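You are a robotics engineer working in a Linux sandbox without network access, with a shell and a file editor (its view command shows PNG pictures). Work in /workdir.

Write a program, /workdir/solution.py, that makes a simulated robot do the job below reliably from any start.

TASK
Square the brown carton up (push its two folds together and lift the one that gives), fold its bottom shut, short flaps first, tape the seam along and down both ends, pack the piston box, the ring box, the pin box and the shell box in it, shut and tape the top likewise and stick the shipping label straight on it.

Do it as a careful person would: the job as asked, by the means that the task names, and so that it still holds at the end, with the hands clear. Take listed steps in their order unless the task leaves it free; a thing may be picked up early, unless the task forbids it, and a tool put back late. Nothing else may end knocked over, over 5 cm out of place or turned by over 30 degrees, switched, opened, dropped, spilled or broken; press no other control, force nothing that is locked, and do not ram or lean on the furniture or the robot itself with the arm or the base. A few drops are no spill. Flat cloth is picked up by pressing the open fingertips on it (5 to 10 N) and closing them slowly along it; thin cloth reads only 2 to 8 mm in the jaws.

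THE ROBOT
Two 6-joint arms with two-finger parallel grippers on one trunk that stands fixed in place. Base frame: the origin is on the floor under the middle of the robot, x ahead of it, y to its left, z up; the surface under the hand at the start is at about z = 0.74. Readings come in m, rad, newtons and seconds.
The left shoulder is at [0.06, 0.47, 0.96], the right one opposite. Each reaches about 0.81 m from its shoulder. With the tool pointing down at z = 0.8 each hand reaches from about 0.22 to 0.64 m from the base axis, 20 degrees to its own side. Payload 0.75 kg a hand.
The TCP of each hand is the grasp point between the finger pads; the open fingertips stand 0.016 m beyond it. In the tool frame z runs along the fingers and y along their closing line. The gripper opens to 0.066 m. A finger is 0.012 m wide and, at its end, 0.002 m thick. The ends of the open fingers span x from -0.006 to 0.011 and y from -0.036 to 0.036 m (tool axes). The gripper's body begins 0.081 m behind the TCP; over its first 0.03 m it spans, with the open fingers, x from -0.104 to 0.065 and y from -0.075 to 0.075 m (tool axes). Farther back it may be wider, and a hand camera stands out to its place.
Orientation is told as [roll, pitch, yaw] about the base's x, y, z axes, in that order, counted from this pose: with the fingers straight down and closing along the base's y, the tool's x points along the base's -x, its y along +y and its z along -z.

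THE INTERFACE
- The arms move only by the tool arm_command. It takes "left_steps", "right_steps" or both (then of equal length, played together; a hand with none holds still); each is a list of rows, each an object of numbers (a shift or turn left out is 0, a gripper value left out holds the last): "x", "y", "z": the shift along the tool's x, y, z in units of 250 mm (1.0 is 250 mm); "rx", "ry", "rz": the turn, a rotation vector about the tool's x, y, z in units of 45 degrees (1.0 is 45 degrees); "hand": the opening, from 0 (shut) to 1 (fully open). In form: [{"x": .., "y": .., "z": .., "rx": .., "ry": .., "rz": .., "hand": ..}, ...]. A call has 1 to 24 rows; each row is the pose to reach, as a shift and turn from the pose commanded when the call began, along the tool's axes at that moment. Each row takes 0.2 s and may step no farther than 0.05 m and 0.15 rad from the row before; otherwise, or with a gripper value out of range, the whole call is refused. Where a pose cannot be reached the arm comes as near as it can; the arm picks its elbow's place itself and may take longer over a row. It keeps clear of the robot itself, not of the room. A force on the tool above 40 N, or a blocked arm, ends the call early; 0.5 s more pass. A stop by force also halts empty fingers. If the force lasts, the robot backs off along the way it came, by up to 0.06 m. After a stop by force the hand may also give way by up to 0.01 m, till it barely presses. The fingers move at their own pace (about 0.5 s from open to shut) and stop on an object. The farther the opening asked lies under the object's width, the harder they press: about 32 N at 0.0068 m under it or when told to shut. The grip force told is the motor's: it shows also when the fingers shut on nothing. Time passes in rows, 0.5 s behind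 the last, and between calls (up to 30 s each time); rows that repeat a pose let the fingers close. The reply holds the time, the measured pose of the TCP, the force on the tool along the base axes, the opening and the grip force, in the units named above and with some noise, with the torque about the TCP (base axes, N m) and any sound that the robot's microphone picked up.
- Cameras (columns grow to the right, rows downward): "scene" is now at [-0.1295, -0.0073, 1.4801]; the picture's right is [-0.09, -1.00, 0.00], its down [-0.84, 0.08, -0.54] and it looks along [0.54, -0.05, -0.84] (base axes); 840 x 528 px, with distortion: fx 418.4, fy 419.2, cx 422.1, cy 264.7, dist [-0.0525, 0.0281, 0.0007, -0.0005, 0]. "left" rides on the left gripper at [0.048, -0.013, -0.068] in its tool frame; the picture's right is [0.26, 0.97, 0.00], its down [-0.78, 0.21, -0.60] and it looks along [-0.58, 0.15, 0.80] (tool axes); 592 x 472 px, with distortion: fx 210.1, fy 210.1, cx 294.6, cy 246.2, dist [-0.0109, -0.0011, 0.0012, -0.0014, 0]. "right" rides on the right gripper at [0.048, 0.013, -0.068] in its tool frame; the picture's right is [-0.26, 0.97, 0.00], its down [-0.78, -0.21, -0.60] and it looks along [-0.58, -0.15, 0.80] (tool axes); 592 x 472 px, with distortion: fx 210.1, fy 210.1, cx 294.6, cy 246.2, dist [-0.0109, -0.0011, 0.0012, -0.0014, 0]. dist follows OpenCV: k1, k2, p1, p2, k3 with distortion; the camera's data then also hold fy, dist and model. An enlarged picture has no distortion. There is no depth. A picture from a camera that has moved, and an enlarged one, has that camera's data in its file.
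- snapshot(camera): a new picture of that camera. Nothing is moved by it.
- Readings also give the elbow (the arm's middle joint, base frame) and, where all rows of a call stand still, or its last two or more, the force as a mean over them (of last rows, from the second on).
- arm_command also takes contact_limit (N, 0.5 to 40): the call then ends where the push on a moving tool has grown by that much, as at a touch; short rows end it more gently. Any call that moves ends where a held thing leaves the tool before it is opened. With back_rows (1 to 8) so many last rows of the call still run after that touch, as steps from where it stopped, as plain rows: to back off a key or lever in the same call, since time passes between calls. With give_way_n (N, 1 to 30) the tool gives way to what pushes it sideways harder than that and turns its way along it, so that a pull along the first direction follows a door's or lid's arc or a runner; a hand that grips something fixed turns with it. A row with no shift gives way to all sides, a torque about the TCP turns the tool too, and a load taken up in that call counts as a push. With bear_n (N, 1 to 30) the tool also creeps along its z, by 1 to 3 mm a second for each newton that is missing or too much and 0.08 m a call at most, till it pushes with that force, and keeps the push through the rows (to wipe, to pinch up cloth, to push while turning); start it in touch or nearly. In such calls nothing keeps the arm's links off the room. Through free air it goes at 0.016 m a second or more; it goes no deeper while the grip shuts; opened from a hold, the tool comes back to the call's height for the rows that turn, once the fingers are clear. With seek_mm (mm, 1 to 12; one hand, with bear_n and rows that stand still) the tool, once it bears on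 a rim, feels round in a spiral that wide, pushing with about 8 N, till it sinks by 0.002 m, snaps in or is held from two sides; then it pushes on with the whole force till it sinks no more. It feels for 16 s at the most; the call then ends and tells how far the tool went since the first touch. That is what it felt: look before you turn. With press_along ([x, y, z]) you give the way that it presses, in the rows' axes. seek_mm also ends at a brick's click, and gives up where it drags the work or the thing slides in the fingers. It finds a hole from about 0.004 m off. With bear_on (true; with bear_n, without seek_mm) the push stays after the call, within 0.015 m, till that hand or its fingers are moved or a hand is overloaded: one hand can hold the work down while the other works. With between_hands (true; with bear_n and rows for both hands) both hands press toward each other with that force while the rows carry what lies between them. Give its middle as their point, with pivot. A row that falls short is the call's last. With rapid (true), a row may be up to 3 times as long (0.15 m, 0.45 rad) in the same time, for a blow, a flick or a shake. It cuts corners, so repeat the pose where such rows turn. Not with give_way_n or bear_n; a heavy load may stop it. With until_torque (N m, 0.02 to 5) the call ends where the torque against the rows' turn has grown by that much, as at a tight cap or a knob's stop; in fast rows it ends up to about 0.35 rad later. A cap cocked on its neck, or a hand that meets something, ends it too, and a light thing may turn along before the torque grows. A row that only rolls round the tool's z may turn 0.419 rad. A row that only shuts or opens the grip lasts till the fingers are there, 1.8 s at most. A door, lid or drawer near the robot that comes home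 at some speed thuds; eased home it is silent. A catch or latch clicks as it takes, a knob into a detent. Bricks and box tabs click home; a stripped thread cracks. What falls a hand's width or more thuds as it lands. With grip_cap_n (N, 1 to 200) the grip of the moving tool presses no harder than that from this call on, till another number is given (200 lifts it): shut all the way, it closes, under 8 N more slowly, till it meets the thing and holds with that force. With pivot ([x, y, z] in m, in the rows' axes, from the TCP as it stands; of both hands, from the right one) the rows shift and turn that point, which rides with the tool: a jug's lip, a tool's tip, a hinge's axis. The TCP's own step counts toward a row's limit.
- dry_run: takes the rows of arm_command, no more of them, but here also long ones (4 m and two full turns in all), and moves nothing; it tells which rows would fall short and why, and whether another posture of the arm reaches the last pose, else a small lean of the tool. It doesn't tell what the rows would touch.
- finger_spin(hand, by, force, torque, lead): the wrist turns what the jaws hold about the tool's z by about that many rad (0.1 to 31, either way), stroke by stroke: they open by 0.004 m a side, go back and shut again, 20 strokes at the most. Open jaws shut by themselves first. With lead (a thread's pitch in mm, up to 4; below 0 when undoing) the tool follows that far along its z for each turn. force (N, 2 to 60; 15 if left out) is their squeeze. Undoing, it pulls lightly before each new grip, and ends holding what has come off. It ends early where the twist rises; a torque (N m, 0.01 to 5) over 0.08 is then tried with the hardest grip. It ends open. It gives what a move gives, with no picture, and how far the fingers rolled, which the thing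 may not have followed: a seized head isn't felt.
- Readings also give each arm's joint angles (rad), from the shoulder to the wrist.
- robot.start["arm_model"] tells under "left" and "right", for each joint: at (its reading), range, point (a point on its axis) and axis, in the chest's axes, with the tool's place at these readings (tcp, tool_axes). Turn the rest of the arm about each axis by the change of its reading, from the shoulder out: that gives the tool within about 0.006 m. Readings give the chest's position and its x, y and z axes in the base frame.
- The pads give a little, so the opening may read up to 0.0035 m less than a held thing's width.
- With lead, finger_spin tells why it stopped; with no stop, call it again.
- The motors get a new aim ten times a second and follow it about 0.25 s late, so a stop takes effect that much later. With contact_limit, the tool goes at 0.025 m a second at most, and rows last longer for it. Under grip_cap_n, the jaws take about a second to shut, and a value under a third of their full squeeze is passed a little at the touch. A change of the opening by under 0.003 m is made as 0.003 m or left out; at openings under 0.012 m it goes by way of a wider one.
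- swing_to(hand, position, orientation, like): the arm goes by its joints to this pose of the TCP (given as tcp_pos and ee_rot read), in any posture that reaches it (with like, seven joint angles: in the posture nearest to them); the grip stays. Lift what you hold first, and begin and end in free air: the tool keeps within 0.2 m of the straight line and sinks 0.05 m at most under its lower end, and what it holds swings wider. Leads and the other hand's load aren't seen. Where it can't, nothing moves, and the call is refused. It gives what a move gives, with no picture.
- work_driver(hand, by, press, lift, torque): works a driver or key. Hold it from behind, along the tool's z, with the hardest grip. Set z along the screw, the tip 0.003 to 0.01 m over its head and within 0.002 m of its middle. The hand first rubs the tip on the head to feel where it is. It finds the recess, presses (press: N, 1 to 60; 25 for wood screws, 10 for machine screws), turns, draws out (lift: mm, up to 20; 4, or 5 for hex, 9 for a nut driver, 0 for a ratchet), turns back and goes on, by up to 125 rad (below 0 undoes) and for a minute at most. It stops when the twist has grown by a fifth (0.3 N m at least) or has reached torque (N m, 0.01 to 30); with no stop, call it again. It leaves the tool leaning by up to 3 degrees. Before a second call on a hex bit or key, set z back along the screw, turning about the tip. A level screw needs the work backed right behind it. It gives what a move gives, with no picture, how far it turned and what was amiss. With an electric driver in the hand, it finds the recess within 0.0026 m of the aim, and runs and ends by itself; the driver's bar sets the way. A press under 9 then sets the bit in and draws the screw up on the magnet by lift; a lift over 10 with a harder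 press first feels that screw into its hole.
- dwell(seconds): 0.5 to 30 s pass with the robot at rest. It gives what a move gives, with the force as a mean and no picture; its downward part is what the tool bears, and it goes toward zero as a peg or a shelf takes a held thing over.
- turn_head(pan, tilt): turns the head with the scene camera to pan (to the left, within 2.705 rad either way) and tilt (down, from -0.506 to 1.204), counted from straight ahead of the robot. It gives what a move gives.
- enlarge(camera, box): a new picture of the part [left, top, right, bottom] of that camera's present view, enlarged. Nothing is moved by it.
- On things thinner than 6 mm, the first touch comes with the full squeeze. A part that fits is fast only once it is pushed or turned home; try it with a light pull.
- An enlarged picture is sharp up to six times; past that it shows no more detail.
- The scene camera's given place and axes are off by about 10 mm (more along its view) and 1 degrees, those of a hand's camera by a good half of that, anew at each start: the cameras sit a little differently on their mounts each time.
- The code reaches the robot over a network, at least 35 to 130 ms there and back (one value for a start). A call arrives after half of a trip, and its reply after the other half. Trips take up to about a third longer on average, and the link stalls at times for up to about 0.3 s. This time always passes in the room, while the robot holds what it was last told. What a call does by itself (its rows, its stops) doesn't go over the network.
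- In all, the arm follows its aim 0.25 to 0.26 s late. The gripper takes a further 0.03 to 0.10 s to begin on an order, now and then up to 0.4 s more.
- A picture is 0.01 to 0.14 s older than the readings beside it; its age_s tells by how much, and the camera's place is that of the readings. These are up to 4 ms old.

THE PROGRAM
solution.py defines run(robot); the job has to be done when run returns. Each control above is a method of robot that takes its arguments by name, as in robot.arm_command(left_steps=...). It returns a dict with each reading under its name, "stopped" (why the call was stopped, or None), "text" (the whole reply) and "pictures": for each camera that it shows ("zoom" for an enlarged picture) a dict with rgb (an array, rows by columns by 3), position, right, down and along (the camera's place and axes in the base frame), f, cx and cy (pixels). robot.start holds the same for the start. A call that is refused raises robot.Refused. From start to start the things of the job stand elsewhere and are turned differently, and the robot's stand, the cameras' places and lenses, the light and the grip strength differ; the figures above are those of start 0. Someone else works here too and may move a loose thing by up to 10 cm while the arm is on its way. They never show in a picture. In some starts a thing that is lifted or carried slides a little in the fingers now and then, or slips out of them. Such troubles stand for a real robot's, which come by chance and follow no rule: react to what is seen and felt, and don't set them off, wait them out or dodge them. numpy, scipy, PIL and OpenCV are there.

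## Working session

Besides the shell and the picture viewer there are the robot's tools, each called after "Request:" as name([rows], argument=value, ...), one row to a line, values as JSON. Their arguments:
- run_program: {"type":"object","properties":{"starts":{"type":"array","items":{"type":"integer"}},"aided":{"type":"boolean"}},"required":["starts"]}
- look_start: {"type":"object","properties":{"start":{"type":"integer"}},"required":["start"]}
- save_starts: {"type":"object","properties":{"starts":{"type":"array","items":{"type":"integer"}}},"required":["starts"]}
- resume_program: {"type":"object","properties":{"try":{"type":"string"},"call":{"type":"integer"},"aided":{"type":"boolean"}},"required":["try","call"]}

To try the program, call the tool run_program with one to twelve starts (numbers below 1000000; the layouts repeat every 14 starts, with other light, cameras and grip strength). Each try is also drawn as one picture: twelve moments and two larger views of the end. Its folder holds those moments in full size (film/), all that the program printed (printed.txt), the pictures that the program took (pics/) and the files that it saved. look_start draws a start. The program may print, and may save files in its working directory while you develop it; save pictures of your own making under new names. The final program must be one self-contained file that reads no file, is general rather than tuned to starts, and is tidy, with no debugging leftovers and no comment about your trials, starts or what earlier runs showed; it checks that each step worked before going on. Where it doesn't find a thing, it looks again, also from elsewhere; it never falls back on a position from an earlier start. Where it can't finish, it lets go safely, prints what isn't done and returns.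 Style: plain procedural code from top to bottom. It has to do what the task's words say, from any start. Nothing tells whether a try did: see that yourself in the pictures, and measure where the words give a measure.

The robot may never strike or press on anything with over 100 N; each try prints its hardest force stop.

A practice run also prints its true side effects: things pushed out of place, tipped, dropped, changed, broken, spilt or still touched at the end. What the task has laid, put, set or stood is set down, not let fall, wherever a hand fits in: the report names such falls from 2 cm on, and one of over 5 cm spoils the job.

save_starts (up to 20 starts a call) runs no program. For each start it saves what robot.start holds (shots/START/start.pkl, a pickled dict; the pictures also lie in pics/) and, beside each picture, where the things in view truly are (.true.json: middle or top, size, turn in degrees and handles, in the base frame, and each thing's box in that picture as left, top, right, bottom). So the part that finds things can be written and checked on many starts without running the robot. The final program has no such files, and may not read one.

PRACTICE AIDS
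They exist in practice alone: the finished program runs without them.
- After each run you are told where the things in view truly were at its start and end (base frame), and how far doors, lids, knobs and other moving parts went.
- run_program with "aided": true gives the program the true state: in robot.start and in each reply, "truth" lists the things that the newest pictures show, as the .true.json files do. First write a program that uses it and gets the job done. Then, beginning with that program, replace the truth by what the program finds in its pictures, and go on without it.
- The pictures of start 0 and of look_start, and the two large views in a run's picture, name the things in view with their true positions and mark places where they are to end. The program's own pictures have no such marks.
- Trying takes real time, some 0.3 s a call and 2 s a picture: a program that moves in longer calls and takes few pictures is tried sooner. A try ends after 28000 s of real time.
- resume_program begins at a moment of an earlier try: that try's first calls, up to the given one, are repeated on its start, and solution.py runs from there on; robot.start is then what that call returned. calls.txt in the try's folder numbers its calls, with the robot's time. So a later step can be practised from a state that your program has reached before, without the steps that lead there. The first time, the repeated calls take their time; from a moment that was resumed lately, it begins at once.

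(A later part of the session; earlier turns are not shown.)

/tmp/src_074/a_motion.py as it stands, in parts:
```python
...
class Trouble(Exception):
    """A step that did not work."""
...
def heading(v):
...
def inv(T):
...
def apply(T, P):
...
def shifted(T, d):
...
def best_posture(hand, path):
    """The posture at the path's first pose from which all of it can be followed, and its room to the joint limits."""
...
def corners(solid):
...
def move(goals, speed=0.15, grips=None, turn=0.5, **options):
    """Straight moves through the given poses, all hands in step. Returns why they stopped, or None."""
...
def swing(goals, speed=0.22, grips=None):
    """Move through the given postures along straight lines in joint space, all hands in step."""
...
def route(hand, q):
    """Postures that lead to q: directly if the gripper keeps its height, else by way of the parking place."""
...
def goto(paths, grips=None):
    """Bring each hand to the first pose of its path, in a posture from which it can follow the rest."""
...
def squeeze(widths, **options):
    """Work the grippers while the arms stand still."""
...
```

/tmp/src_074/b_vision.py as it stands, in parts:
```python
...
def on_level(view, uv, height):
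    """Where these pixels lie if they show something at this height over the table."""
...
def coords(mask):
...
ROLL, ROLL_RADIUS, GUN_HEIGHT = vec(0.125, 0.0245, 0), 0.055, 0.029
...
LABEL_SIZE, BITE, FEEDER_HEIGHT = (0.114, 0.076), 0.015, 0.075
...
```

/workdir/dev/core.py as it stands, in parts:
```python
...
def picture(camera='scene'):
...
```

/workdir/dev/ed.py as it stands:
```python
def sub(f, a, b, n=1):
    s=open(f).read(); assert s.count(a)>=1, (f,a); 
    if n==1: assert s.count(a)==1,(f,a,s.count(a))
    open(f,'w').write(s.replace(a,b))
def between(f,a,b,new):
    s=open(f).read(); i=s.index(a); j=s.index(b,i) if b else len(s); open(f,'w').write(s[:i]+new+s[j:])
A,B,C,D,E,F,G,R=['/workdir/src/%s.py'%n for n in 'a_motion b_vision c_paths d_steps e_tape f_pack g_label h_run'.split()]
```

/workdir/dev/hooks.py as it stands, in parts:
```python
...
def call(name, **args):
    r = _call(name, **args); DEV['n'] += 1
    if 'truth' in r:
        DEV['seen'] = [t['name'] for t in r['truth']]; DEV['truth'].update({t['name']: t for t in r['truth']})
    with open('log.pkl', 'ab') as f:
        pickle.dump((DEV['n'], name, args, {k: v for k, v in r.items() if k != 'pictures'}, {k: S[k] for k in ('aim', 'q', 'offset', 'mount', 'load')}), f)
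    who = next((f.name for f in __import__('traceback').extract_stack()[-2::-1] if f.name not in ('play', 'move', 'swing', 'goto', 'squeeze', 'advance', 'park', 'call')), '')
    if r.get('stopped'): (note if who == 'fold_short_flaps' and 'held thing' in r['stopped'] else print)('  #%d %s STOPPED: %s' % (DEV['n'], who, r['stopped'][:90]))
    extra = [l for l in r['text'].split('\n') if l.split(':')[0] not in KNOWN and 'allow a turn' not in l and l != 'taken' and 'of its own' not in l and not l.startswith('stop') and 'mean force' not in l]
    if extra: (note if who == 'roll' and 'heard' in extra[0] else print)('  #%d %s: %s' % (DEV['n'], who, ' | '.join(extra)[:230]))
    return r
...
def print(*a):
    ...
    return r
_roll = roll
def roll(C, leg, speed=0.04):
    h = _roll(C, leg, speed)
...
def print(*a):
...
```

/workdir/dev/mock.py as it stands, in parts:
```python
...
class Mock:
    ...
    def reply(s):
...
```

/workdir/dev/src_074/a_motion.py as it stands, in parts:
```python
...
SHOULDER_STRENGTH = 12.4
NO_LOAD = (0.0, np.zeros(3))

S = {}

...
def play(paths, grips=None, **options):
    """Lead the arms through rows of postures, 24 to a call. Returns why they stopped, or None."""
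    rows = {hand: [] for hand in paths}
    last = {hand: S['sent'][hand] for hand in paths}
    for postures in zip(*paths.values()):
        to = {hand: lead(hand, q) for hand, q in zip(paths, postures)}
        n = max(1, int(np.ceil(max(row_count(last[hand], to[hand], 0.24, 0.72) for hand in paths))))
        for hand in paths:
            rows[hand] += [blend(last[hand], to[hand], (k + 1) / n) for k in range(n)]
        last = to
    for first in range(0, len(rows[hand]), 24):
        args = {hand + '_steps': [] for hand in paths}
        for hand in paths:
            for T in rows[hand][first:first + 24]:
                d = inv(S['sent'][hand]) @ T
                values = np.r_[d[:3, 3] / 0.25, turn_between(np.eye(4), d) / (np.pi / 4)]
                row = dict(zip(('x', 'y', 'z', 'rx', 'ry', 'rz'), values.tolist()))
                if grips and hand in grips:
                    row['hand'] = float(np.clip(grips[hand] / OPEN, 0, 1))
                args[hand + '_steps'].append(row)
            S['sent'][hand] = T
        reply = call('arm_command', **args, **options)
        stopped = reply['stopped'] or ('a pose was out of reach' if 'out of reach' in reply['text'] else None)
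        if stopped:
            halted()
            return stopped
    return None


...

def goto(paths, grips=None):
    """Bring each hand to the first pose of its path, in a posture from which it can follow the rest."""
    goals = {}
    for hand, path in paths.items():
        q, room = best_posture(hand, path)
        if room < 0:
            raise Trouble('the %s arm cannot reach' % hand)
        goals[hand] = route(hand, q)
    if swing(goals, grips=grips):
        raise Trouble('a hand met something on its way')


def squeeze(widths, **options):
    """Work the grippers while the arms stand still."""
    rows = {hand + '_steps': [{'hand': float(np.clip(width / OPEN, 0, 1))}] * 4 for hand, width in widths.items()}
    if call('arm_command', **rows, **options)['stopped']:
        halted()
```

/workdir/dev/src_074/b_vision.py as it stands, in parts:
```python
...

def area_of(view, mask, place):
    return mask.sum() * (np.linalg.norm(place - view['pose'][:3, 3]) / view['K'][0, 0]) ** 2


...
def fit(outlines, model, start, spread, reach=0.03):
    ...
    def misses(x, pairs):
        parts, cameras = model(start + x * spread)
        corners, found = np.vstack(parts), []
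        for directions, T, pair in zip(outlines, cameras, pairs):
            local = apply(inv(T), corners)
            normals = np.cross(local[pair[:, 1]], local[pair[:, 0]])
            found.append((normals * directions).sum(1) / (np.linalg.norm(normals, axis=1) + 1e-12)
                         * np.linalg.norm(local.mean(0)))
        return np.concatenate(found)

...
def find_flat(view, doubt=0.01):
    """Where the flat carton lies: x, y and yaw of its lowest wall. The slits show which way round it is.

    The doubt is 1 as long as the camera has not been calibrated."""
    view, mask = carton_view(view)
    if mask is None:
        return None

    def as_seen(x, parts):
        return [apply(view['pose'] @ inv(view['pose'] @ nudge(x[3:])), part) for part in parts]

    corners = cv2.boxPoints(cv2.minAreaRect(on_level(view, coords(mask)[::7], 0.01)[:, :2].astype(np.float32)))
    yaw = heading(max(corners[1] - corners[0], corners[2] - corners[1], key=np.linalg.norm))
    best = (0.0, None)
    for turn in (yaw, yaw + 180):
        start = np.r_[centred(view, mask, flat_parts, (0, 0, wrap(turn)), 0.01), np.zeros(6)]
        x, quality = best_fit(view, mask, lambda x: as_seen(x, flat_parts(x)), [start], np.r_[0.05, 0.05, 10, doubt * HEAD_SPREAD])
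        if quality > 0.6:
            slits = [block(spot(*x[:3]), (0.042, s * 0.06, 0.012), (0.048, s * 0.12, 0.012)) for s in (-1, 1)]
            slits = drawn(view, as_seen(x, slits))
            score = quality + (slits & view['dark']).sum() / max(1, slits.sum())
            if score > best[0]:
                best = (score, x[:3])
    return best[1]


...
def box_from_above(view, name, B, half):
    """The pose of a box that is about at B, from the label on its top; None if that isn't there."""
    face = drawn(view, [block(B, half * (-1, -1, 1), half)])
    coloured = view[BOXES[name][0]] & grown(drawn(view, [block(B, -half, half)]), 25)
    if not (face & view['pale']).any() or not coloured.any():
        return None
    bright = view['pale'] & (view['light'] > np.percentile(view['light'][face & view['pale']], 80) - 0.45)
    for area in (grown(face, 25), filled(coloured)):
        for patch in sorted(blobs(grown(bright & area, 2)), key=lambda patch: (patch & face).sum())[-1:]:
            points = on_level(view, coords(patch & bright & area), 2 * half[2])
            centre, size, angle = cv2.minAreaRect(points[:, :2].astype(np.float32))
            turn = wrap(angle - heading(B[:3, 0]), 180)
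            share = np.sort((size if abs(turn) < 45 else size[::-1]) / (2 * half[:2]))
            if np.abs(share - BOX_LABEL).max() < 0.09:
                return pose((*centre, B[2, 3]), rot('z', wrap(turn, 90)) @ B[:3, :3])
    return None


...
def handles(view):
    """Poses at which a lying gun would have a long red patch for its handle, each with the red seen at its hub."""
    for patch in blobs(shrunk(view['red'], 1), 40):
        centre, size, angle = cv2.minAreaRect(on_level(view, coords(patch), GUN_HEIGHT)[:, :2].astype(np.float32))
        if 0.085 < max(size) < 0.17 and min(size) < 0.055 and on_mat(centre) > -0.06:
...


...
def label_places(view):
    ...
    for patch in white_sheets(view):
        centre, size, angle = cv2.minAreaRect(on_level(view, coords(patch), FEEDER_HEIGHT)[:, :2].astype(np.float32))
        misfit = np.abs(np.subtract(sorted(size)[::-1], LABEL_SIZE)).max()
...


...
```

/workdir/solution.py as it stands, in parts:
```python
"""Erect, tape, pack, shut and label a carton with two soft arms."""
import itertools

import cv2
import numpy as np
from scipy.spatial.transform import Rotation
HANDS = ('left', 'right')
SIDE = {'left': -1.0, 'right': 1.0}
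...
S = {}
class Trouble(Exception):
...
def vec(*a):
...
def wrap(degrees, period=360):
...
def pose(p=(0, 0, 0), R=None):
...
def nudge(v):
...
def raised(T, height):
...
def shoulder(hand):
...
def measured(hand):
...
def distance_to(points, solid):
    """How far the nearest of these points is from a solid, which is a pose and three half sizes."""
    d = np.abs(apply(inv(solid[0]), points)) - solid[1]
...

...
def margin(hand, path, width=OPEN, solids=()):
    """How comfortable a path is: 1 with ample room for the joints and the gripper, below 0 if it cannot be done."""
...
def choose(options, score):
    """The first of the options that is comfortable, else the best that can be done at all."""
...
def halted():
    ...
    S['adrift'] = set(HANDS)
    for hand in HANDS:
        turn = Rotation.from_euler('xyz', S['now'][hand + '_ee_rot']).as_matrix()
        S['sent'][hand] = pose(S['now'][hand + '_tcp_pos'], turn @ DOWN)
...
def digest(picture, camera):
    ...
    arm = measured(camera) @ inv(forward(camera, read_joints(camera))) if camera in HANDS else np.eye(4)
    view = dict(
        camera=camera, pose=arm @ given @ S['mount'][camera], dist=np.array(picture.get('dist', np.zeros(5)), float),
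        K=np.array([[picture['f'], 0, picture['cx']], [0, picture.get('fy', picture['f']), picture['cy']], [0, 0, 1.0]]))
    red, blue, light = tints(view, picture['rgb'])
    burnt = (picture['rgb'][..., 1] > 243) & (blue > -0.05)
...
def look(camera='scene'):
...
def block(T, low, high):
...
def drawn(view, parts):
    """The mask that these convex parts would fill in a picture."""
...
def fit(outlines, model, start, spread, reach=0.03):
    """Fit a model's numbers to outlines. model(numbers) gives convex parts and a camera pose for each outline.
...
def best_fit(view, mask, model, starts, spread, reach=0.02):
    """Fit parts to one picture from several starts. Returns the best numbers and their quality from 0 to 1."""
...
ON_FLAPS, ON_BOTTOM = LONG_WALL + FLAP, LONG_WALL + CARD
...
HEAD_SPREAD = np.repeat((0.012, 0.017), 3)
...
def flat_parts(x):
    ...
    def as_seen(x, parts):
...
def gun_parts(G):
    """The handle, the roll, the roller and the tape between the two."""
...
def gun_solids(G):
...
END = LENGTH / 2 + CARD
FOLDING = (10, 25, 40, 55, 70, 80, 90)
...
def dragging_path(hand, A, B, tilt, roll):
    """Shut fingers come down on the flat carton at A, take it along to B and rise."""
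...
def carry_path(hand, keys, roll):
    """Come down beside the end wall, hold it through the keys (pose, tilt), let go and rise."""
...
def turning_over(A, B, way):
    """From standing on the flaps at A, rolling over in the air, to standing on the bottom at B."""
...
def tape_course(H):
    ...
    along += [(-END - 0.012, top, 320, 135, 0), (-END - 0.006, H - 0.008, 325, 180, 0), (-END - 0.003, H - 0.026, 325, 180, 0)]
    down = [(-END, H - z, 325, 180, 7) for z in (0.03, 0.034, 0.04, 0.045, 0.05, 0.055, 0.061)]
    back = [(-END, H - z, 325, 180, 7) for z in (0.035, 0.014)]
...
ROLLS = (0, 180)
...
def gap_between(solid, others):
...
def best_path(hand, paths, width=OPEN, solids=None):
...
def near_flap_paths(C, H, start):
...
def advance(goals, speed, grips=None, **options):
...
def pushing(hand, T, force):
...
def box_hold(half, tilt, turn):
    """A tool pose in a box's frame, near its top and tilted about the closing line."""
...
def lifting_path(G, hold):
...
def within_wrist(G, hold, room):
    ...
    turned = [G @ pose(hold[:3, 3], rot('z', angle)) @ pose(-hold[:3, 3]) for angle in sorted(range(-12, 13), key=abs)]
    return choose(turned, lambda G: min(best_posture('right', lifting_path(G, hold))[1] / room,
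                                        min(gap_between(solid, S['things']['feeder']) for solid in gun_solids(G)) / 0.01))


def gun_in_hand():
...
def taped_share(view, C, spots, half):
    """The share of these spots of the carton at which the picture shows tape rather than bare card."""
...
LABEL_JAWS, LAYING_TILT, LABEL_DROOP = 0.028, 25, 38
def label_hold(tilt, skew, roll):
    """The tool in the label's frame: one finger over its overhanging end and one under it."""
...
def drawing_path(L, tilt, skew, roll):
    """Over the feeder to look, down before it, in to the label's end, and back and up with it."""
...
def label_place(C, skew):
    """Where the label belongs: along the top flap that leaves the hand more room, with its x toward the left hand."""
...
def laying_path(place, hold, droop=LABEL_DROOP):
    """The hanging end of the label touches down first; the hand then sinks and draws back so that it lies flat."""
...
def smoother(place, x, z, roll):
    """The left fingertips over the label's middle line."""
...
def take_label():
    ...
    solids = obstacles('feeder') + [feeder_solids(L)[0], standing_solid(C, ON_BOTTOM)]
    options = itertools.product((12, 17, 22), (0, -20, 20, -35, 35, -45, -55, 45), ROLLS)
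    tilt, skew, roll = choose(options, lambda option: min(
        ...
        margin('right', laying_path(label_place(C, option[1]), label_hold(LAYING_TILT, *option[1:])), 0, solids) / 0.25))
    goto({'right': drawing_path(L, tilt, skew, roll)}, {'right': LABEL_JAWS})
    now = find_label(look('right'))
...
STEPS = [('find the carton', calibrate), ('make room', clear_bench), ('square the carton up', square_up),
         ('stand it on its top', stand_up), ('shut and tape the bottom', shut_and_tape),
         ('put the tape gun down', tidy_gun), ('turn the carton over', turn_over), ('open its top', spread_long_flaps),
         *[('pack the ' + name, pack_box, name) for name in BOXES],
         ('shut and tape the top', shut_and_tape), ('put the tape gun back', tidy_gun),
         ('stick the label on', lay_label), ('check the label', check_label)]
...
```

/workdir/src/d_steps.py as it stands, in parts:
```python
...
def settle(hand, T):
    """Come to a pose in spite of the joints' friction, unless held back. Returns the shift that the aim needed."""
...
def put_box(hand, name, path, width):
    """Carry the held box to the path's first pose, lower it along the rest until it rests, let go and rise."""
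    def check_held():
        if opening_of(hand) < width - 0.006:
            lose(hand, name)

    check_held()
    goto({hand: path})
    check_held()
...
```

```bash
cd /workdir && python3 - <<'E'
exec(open('/workdir/dev/ed.py').read())
sub(D,'''    check_held()
    if all(move({hand: above}, 0.025, contact_limit=15) for _ in range(2)):
        print('the %s rests on something' % name)
    else:
        move({hand: shifted(path[-1], settle(hand, above))}, 0.025, contact_limit=15)
''','''    for _ in range(2):
        check_held()
        if not move({hand: above}, 0.025, contact_limit=15):
            move({hand: shifted(path[-1], settle(hand, above))}, 0.025, contact_limit=15)
            break
''')
between(A,'def goto(paths, grips=None):','def squeeze(','''def goto(paths, grips=None):
    """Bring each hand to the first pose of its path, in a posture from which it can follow the rest."""
    for _ in range(2):
        goals = {}
        for hand, path in paths.items():
            q, room = best_posture(hand, path)
            if room < 0:
                raise Trouble('the %s arm cannot reach' % hand)
            goals[hand] = route(hand, q)
        stopped = swing(goals, grips=grips)
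        if stopped != OUT_OF_REACH:
            break
    if stopped:
        raise Trouble('a hand was stopped on its way: %s' % stopped)


''')
sub(A,"('a pose was out of reach' if 'out of reach' in reply['text'] else None)","(OUT_OF_REACH if 'out of reach' in reply['text'] else None)")
sub(A,"NO_LOAD = (0.0, np.zeros(3))\n","NO_LOAD = (0.0, np.zeros(3))\nOUT_OF_REACH = 'a pose was out of reach'\n")
E
cat > dev/lint.py <<'E'
import ast,re,sys,glob,builtins
src=''.join(open(f).read() for f in sorted(glob.glob('/workdir/src/*.py'))); tree=ast.parse(src)
defs={}
for n in tree.body:
    if isinstance(n,(ast.FunctionDef,ast.ClassDef)): 
        if n.name in defs: print('twice',n.name)
        defs[n.name]=n
    elif isinstance(n,ast.Assign):
        for t in n.targets:
            for x in ast.walk(t):
                if isinstance(x,ast.Name): defs[x.id]=n
loads=[x.id for x in ast.walk(tree) if isinstance(x,ast.Name) and isinstance(x.ctx,ast.Load)]
print('unused',[d for d in defs if d not in loads and d!='run'])
for f in ast.walk(tree):
    if isinstance(f,ast.FunctionDef):
        st={x.id for x in ast.walk(f) if isinstance(x,ast.Name) and isinstance(x.ctx,ast.Store)}|{a.arg for a in f.args.args}
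        ld={x.id for x in ast.walk(f) if isinstance(x,ast.Name) and isinstance(x.ctx,ast.Load)}
        if st-ld-{'_'}: print('unused local',f.name,st-ld-{'_'})
        if st&set(defs): print('shadows',f.name,st&set(defs))
        if f in tree.body:
            inner={a.arg for g in ast.walk(f) if isinstance(g,(ast.FunctionDef,ast.Lambda)) for a in g.args.args+[g.args.vararg,g.args.kwarg] if a}|{g.name for g in ast.walk(f) if isinstance(g,(ast.FunctionDef,ast.ExceptHandler))}
            und=ld-st-inner-set(defs)-set(dir(builtins))-{'np','cv2','itertools','Rotation'}
            if und: print('UNDEFINED',f.name,und)
for f in sorted(glob.glob('/workdir/src/*.py')):
    for i,l in enumerate(open(f)):
        if len(l)>121: print(f[-12:],i+1,len(l)-1)
E
python3 dev/lint.py
```

```text
unused []
shadows fit {'corners'}
shadows find_flat {'corners'}
shadows viewpoints {'roll'}
shadows dragging_path {'roll'}
shadows end_hold {'roll'}
shadows carry_path {'roll'}
shadows straddle {'roll'}
shadows short_flap_path {'roll'}
shadows long_flap_path {'roll'}
shadows spreading_path {'roll'}
shadows holding_paths {'roll'}
shadows near_flap_paths {'roll'}
shadows taping_margins {'roll'}
shadows place_flat {'roll'}
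shadows fold_short_flaps {'roll'}
shadows well_taped {'roll'}
shadows turn_over {'roll'}
shadows spread_long_flaps {'roll'}
shadows label_hold {'roll'}
shadows drawing_path {'roll'}
shadows smoother {'roll'}
shadows take_label {'roll'}
shadows dab {'roll'}
shadows lay_label {'roll'}
shadows misses {'corners'}
/a_motion.py 240 127
/b_vision.py 35 121
/b_vision.py 42 122
/b_vision.py 344 131
/b_vision.py 450 123
/b_vision.py 467 121
/b_vision.py 501 122
/b_vision.py 512 122
/b_vision.py 547 122
c/c_paths.py 31 126
c/c_paths.py 85 123
c/c_paths.py 104 126
c/c_paths.py 140 124
c/c_paths.py 142 125
c/c_paths.py 143 127
c/c_paths.py 146 122
c/d_steps.py 10 121
c/d_steps.py 74 121
c/d_steps.py 161 124
c/d_steps.py 215 121
c/d_steps.py 402 134
c/d_steps.py 425 128
rc/e_tape.py 36 122
rc/e_tape.py 59 122
rc/e_tape.py 158 123
rc/e_tape.py 221 123
rc/e_tape.py 238 123
rc/f_pack.py 19 121
rc/f_pack.py 70 126
c/g_label.py 46 121
c/g_label.py 63 123
c/g_label.py 90 123
```

```bash
cd /workdir && python3 - <<'E'
exec(open('/workdir/dev/ed.py').read())
import re
s=open(E).read(); s=re.sub(r'(?<![\w.])roll\(C',"lead_roller(C",s); open(E,'w').write(s)
h='/workdir/dev/hooks.py'; s=open(h).read(); s=s.replace("_roll = roll\ndef roll(","_roll = lead_roller\ndef lead_roller(").replace("who == 'roll'","who == 'lead_roller'"); open(h,'w').write(s)
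sub(B,"corners, found = np.vstack(parts), []","points, found = np.vstack(parts), []")
sub(B,"local = apply(inv(T), corners)","local = apply(inv(T), points)")
sub(B,'''    corners = cv2.boxPoints(cv2.minAreaRect(on_level(view, coords(mask)[::7], 0.01)[:, :2].astype(np.float32)))
    yaw = heading(max(corners[1] - corners[0], corners[2] - corners[1], key=np.linalg.norm))
''','''    a, b, c, _ = cv2.boxPoints(rectangle(on_level(view, coords(mask)[::7], 0.01)))
    yaw = heading(max(b - a, c - b, key=np.linalg.norm))
''')
sub(B,'''def area_of(view, mask, place):''','''def rectangle(points):
    """The middle, the size and the turn of the smallest rectangle round these points, seen from above."""
    return cv2.minAreaRect(points[:, :2].astype(np.float32))


def area_of(view, mask, place):''')
sub(B,'''            points = on_level(view, coords(patch & bright & area), 2 * half[2])
            centre, size, angle = cv2.minAreaRect(points[:, :2].astype(np.float32))
''','''            centre, size, angle = rectangle(on_level(view, coords(patch & bright & area), 2 * half[2]))
''')
sub(B,"cv2.minAreaRect(on_level(view, coords(patch), GUN_HEIGHT)[:, :2].astype(np.float32))","rectangle(on_level(view, coords(patch), GUN_HEIGHT))")
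sub(B,"cv2.minAreaRect(on_level(view, coords(patch), FEEDER_HEIGHT)[:, :2].astype(np.float32))","rectangle(on_level(view, coords(patch), FEEDER_HEIGHT))")
E
for f in src/*.py; do awk -v f=$f 'length($0)>120 {print f":"NR": "$0}' $f; done
```

```text
src/a_motion.py:240:     robot = [(pose((-0.325, 0, 0.536)), vec(0.5, 1.0, 0.3))] + [(pose(shoulder(hand)), vec(0.09, 0.1, 0.13)) for hand in HANDS]
src/b_vision.py:35:         K=np.array([[picture['f'], 0, picture['cx']], [0, picture.get('fy', picture['f']), picture['cy']], [0, 0, 1.0]]))
src/b_vision.py:42:         brown=(red > 0.27) & (red < 0.5) & (blue < np.where(light < -0.8, -0.03, -0.1)) & (blue > -0.42) & (light > -1.9),
src/b_vision.py:349:         x, quality = best_fit(view, mask, lambda x: as_seen(x, flat_parts(x)), [start], np.r_[0.05, 0.05, 10, doubt * HEAD_SPREAD])
src/b_vision.py:454:     strip = apply(G, [(x, y, z) for x, y in ((0.166, 0.061), (0.244, -0.0255), (0.243, -0.0265)) for z in (-0.024, 0.024)])
src/b_vision.py:471:             x, share = fit([directions], lambda x: (gun_parts(G @ nudge(x)), [view['pose']]), np.zeros(6), spread, reach)
src/b_vision.py:505:     """Poses of white sheets of about the label's size at the feeder's height, with x toward the robot; the best first."""
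src/b_vision.py:516:     """The frames at which the thirds of a label begin that hangs in a curve from its -x end, and that of its free end."""
src/b_vision.py:551:     return [(L @ pose((0.026, 0, -FEEDER_HEIGHT / 2)), vec(0.06, 0.06, FEEDER_HEIGHT / 2)), (L, vec(0.057, 0.038, 0.002))]
src/c_paths.py:31:     left = [(-0.014, 0.09), (-0.014, 0.0014)] + [(-0.002, 0.0014)] * 11 + [(-0.04, 0.005), (-0.1, 0.05)] + [(-0.12, 0.12)] * 6
src/c_paths.py:85:     inner = [(0.035, 0.12), (0.035, 0.06), (0.01, 0.06), (-0.02, 0.055), (-0.043, 0.035), (-0.05, 0.012), (-0.047, -0.025),
src/c_paths.py:104:     steps = [(start, 0.09), (start, 0.06), (0.6 * start, 0.06), (0.2 * start, 0.06)] + [(a, 0.06 - a / 5000) for a in FOLDING]
src/c_paths.py:140:     up = [(END + 0.022, H - 0.058, 220, 0, 0)] + [(END, H - z, 220, 0, 5.5) for z in (0.058, 0.04, 0.02, 0, -0.012, -0.024)]
src/c_paths.py:142:     along = [(x, top, 275, 90, 12) for x in (0.03, -0.02, -0.06, -0.09)] + [(-0.1, top, 290, 90, 8), (-0.1, top, 305, 90, 2)]
src/c_paths.py:143:     along += [(-END - 0.012, top, 320, 135, 0), (-END - 0.006, H - 0.008, 325, 180, 0), (-END - 0.003, H - 0.026, 325, 180, 0)]
src/c_paths.py:146:     off = [(-END - 0.006, H - 0.012, 322, 180, 0), (-END - 0.012, H, 310, 180, 0), (-END - 0.012, H + 0.075, 290, 180, 0)]
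src/d_steps.py:10:     return min([1.0] + [min(distance_to(corners(solid), other), distance_to(corners(other), solid)) for other in others])
src/d_steps.py:74:         yield max(margin('right', path, 0, solids) for path in near_flap_paths(shifted(C, (-0.012, 0, 0)), H, start - 8))
src/d_steps.py:161:     return np.linalg.norm(A[:2, 3] - B[:2, 3]) > distance or abs(wrap(heading(A[:3, 0]) - heading(B[:3, 0]), 180)) > degrees
src/d_steps.py:215:     return [(box_hold(half, tilt, turn), 2 * half[int(turn % 180 == 0)]) for tilt in tilts for turn in (0, 90, 180, 270)]
src/d_steps.py:402:         paths = {hand: best_path(hand, [dragging_path(hand, F, goal, tilt, roll) for tilt in (0, 12, 25) for roll in (90, 0, 180)], 0)
src/d_steps.py:425:         for k, push in enumerate((0, 0, 8, 18, 20, 22, 22, 12, 8, 6, 4, 3, 2) if hand == 'left' else (0, 0, 8, 18, 20, 22, 22)):
src/e_tape.py:36:     advance({'right': [raised(paths['right'][-1], 0.01), shifted(paths['right'][-1], C[:3, :3] @ (0, -0.04, 0.08))]}, 0.1)
src/e_tape.py:59:                                         min(gap_between(solid, S['things']['feeder']) for solid in gun_solids(G)) / 0.01))
src/e_tape.py:158:     """Take the tape down the near end until it has ripped off the roll twice, and rub back up. Returns whether it took."""
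src/e_tape.py:221:     return np.mean([(patch & view['orange']).sum() > (patch & view['brown'] & ~view['orange']).sum() for patch in patches])
src/e_tape.py:238:     ends = [taped_share(look(hand), C, [(SIDE[hand] * END, 0, H - z) for z in (0.012, 0.025, 0.038)], vec(0, 0.014, 0.005))
src/f_pack.py:19:         options = [{hand: carry_path(hand, turning_over(C, S['packing'], way), roll) for hand, roll in zip(HANDS, rolls)}
src/f_pack.py:70:     floor, mouth = (drawn(view, [block(raised(C, z), (-0.095, -0.068, 0), (0.095, 0.068, 0.001))]) for z in (0.03, ON_BOTTOM))
src/g_label.py:46:         margin('right', laying_path(label_place(C, option[1]), label_hold(LAYING_TILT, *option[1:])), 0, solids) / 0.25))
src/g_label.py:63:         advance({'left': [raised(measured('left'), 0.008), smoother(place, x, 0.01, roll), smoother(place, x, 0.002, roll),
src/g_label.py:90:     move({'right': [place @ shifted(hold, (x, 0, z)) for x, z in ((-0.012, 0.012), (-0.035, 0.014), (-0.07, 0.06))]}, 0.03)
```

```bash
cd /workdir && python3 - <<'E'
exec(open('/workdir/dev/ed.py').read())
sub(A,"    robot = [(pose((-0.325, 0, 0.536)), vec(0.5, 1.0, 0.3))] + [(pose(shoulder(hand)), vec(0.09, 0.1, 0.13)) for hand in HANDS]\n",
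"    robot = [(pose(shoulder(hand)), vec(0.09, 0.1, 0.13)) for hand in HANDS]\n    robot.append((pose((-0.325, 0, 0.536)), vec(0.5, 1.0, 0.3)))\n")
sub(B,"""    view = dict(
        camera=camera, pose=arm @ given @ S['mount'][camera], dist=np.array(picture.get('dist', np.zeros(5)), float),
        K=np.array([[picture['f'], 0, picture['cx']], [0, picture.get('fy', picture['f']), picture['cy']], [0, 0, 1.0]]))
""","""    fx, fy = picture['f'], picture.get('fy', picture['f'])
    view = dict(
        camera=camera, pose=arm @ given @ S['mount'][camera], dist=np.array(picture.get('dist', np.zeros(5)), float),
        K=np.array([[fx, 0, picture['cx']], [0, fy, picture['cy']], [0, 0, 1.0]]))
""")
sub(B,"""        brown=(red > 0.27) & (red < 0.5) & (blue < np.where(light < -0.8, -0.03, -0.1)) & (blue > -0.42) & (light > -1.9),
""","""        brown=((red > 0.27) & (red < 0.5) & (blue < np.where(light < -0.8, -0.03, -0.1)) & (blue > -0.42)
               & (light > -1.9)),
""")
sub(B,"""        x, quality = best_fit(view, mask, lambda x: as_seen(x, flat_parts(x)), [start], np.r_[0.05, 0.05, 10, doubt * HEAD_SPREAD])
""","""        spread = np.r_[0.05, 0.05, 10, doubt * HEAD_SPREAD]
        x, quality = best_fit(view, mask, lambda x: as_seen(x, flat_parts(x)), [start], spread)
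""")
sub(B,"""    strip = apply(G, [(x, y, z) for x, y in ((0.166, 0.061), (0.244, -0.0255), (0.243, -0.0265)) for z in (-0.024, 0.024)])
""","""    ends = ((0.166, 0.061), (0.244, -0.0255), (0.243, -0.0265))
    strip = apply(G, [(x, y, z) for x, y in ends for z in (-0.024, 0.024)])
""")
sub(B,"""            x, share = fit([directions], lambda x: (gun_parts(G @ nudge(x)), [view['pose']]), np.zeros(6), spread, reach)
""","""            x, share = fit([directions], lambda x: (gun_parts(G @ nudge(x)), [view['pose']]),
                           np.zeros(6), spread, reach)
""")
sub(B,'''"""Poses of white sheets of about the label's size at the feeder's height, with x toward the robot; the best first."""''','''"""Poses of white sheets of the label's size at the feeder's height, with x toward the robot; the best first."""''')
sub(B,'''"""The frames at which the thirds of a label begin that hangs in a curve from its -x end, and that of its free end."""''','''"""For a label that hangs in a curve from its -x end: the frames at the start of each third and at its free end."""''')
sub(B,"""    return [(L @ pose((0.026, 0, -FEEDER_HEIGHT / 2)), vec(0.06, 0.06, FEEDER_HEIGHT / 2)), (L, vec(0.057, 0.038, 0.002))]
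""","""    return [(L @ pose((0.026, 0, -FEEDER_HEIGHT / 2)), vec(0.06, 0.06, FEEDER_HEIGHT / 2)),
            (L, vec(0.057, 0.038, 0.002))]
""")
sub(C,"""    left = [(-0.014, 0.09), (-0.014, 0.0014)] + [(-0.002, 0.0014)] * 11 + [(-0.04, 0.005), (-0.1, 0.05)] + [(-0.12, 0.12)] * 6
""","""    left = [(-0.014, 0.09), (-0.014, 0.0014)] + [(-0.002, 0.0014)] * 11
    left += [(-0.04, 0.005), (-0.1, 0.05)] + [(-0.12, 0.12)] * 6
""")
sub(C,"""    inner = [(0.035, 0.12), (0.035, 0.06), (0.01, 0.06), (-0.02, 0.055), (-0.043, 0.035), (-0.05, 0.012), (-0.047, -0.025),
             (-0.034, -0.042)]
""","""    inner = [(0.035, 0.12), (0.035, 0.06), (0.01, 0.06), (-0.02, 0.055), (-0.043, 0.035), (-0.05, 0.012),
             (-0.047, -0.025), (-0.034, -0.042)]
""")
sub(C,"""    steps = [(start, 0.09), (start, 0.06), (0.6 * start, 0.06), (0.2 * start, 0.06)] + [(a, 0.06 - a / 5000) for a in FOLDING]
""","""    steps = [(start, 0.09), (start, 0.06), (0.6 * start, 0.06), (0.2 * start, 0.06)]
    steps += [(angle, 0.06 - angle / 5000) for angle in FOLDING]
""")
between(C,"    up = [(END + 0.022","    down = [","""    up = [(END + 0.022, H - 0.058, 220, 0, 0)]
    up += [(END, H - z, 220, 0, 5.5) for z in (0.058, 0.04, 0.02, 0, -0.012, -0.024)]
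    up += [(0.097, top, 240, 90, 2), (0.097, top, 265, 90, 9), (0.08, top, 270, 90, 11), (0.06, top, 270, 90, 11)]
    along = [(x, top, 275, 90, 12) for x in (0.03, -0.02, -0.06, -0.09)]
    along += [(-0.1, top, 290, 90, 8), (-0.1, top, 305, 90, 2), (-END - 0.012, top, 320, 135, 0),
              (-END - 0.006, H - 0.008, 325, 180, 0), (-END - 0.003, H - 0.026, 325, 180, 0)]
""")
sub(C,"""    off = [(-END - 0.006, H - 0.012, 322, 180, 0), (-END - 0.012, H, 310, 180, 0), (-END - 0.012, H + 0.075, 290, 180, 0)]
""","""    off = [(-END - 0.006, H - 0.012, 322, 180, 0), (-END - 0.012, H, 310, 180, 0),
           (-END - 0.012, H + 0.075, 290, 180, 0)]
""")
sub(D,"""    return min([1.0] + [min(distance_to(corners(solid), other), distance_to(corners(other), solid)) for other in others])
""","""    gaps = [min(distance_to(corners(solid), other), distance_to(corners(other), solid)) for other in others]
    return min(gaps + [1.0])
""")
sub(D,"""        yield max(margin('right', path, 0, solids) for path in near_flap_paths(shifted(C, (-0.012, 0, 0)), H, start - 8))
""","""        paths = near_flap_paths(shifted(C, (-0.012, 0, 0)), H, start - 8)
        yield max(margin('right', path, 0, solids) for path in paths)
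""")
sub(D,"""    return np.linalg.norm(A[:2, 3] - B[:2, 3]) > distance or abs(wrap(heading(A[:3, 0]) - heading(B[:3, 0]), 180)) > degrees
""","""    turn = wrap(heading(A[:3, 0]) - heading(B[:3, 0]), 180)
    return np.linalg.norm(A[:2, 3] - B[:2, 3]) > distance or abs(turn) > degrees
""")
sub(D,"""    return [(box_hold(half, tilt, turn), 2 * half[int(turn % 180 == 0)]) for tilt in tilts for turn in (0, 90, 180, 270)]
""","""    return [(box_hold(half, tilt, turn), 2 * half[int(turn % 180 == 0)])
            for tilt in tilts for turn in (0, 90, 180, 270)]
""")
sub(D,"""        paths = {hand: best_path(hand, [dragging_path(hand, F, goal, tilt, roll) for tilt in (0, 12, 25) for roll in (90, 0, 180)], 0)
                 for hand in HANDS}
""","""        options = list(itertools.product((0, 12, 25), (90, 0, 180)))
        paths = {hand: best_path(hand, [dragging_path(hand, F, goal, *option) for option in options], 0)
                 for hand in HANDS}
""")
sub(D,"""    for hand in HANDS:
        level = measured(hand)""","""    pushes = {'left': (0, 0, 8, 18, 20, 22, 22, 12, 8, 6, 4, 3, 2), 'right': (0, 0, 8, 18, 20, 22, 22)}
    for hand in HANDS:
        level = measured(hand)""")
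sub(D,"enumerate((0, 0, 8, 18, 20, 22, 22, 12, 8, 6, 4, 3, 2) if hand == 'left' else (0, 0, 8, 18, 20, 22, 22)):","enumerate(pushes[hand]):")
sub(E,"""    advance({'right': [raised(paths['right'][-1], 0.01), shifted(paths['right'][-1], C[:3, :3] @ (0, -0.04, 0.08))]}, 0.1)
""","""    last = paths['right'][-1]
    advance({'right': [raised(last, 0.01), shifted(last, C[:3, :3] @ (0, -0.04, 0.08))]}, 0.1)
""")
sub(E,"""    return choose(turned, lambda G: min(best_posture('right', lifting_path(G, hold))[1] / room,
                                        min(gap_between(solid, S['things']['feeder']) for solid in gun_solids(G)) / 0.01))
""","""    return choose(turned, lambda G: min(
        best_posture('right', lifting_path(G, hold))[1] / room,
        min(gap_between(solid, S['things']['feeder']) for solid in gun_solids(G)) / 0.01))
""")
sub(E,'''"""Take the tape down the near end until it has ripped off the roll twice, and rub back up. Returns whether it took."""''','''"""Roll down the near end until the tape has ripped off the roll twice, and back up. Returns whether it took."""''')
sub(E,"""    return np.mean([(patch & view['orange']).sum() > (patch & view['brown'] & ~view['orange']).sum() for patch in patches])
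""","""    tape, card = view['orange'], view['brown'] & ~view['orange']
    return np.mean([(patch & tape).sum() > (patch & card).sum() for patch in patches])
""")
sub(E,"""    ends = [taped_share(look(hand), C, [(SIDE[hand] * END, 0, H - z) for z in (0.012, 0.025, 0.038)], vec(0, 0.014, 0.005))
            for hand in HANDS]
""","""    spots = {hand: [(SIDE[hand] * END, 0, H - z) for z in (0.012, 0.025, 0.038)] for hand in HANDS}
    ends = [taped_share(look(hand), C, spots[hand], vec(0, 0.014, 0.005)) for hand in HANDS]
""")
sub(F,"""        options = [{hand: carry_path(hand, turning_over(C, S['packing'], way), roll) for hand, roll in zip(HANDS, rolls)}
                   for way in (1, -1) for rolls in itertools.product(ROLLS, ROLLS)]
""","""        ways = [turning_over(C, S['packing'], way) for way in (1, -1)]
        options = [{hand: carry_path(hand, keys, roll) for hand, roll in zip(HANDS, rolls)}
                   for keys in ways for rolls in itertools.product(ROLLS, ROLLS)]
""")
sub(F,"""    floor, mouth = (drawn(view, [block(raised(C, z), (-0.095, -0.068, 0), (0.095, 0.068, 0.001))]) for z in (0.03, ON_BOTTOM))
""","""    floor, mouth = (drawn(view, [block(raised(C, z), (-0.095, -0.068, 0), (0.095, 0.068, 0.001))])
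                    for z in (0.03, ON_BOTTOM))
""")
between(G,"    options = itertools.product((12","    goto({'right': drawing_path(L, tilt","""
    def comfort(option):
        _, skew, roll = option
        laying = laying_path(label_place(C, skew), label_hold(LAYING_TILT, skew, roll))
        return min(margin('right', drawing_path(L, *option), LABEL_JAWS, solids) / 0.4,
                   margin('right', laying, 0, solids) / 0.25)

    tilt, skew, roll = choose(itertools.product((12, 17, 22), (0, -20, 20, -35, 35, -45, -55, 45), ROLLS), comfort)
""")
sub(G,"""        advance({'left': [raised(measured('left'), 0.008), smoother(place, x, 0.01, roll), smoother(place, x, 0.002, roll),
                          pushing('left', smoother(place, x, 0, roll), vec(0, 0, -5))]}, 0.05)
""","""        T = smoother(place, x, 0, roll)
        advance({'left': [raised(measured('left'), 0.008), raised(T, 0.01), raised(T, 0.002),
                          pushing('left', T, vec(0, 0, -5))]}, 0.05)
""")
sub(G,"""    move({'right': [place @ shifted(hold, (x, 0, z)) for x, z in ((-0.012, 0.012), (-0.035, 0.014), (-0.07, 0.06))]}, 0.03)
""","""    away = ((-0.012, 0.012), (-0.035, 0.014), (-0.07, 0.06))
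    move({'right': [place @ shifted(hold, (x, 0, z)) for x, z in away]}, 0.03)
""")
sub(A,'''"""Erect, tape, pack, shut and label a carton with two soft arms."""''','''"""Erect, tape, pack, shut and label a carton with two soft arms.

Lengths are in metres, joint angles in radians and all other angles in degrees. A pose is a 4 x 4 matrix,
a solid is a pose with three half sizes. The job itself is listed in STEPS at the end.
"""''')
sub(A,"S = {}\n","# What is known so far about the robot and the bench.\nS = {}\n")
sub(A,'''"""How far the nearest of these points is from a solid, which is a pose and three half sizes."""''','''"""How far the nearest of these points is from a solid."""''')
E
python3 dev/lint.py; cat src/*.py > solution.py; python3 -m py_compile solution.py; wc solution.py; grep -n -i -E 'debug|trial|start [0-9]|run [0-9]|DEV|open\(|pickle|truth' solution.py; grep -n '#' solution.py | grep -v -- '-----'
```

```text
unused []
 2254 13022 97888 solution.py
21:# Degrees that each joint yields per newton metre, and degrees that friction holds it back.
31:# What is known so far about the robot and the bench.
39:# A picture that shows something unforeseen can also make the arithmetic on it fail.
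1063:# C is the carton's frame on the table: x along it, toward the right hand's end. H is the height of its rim.
2002:# Each box's place on the carton's floor, the side that the hand's back is turned to, its tilt and its lean.
```

```bash
cd /workdir
cp solution.py dev/final_078.py
```

```text
(no output)
```

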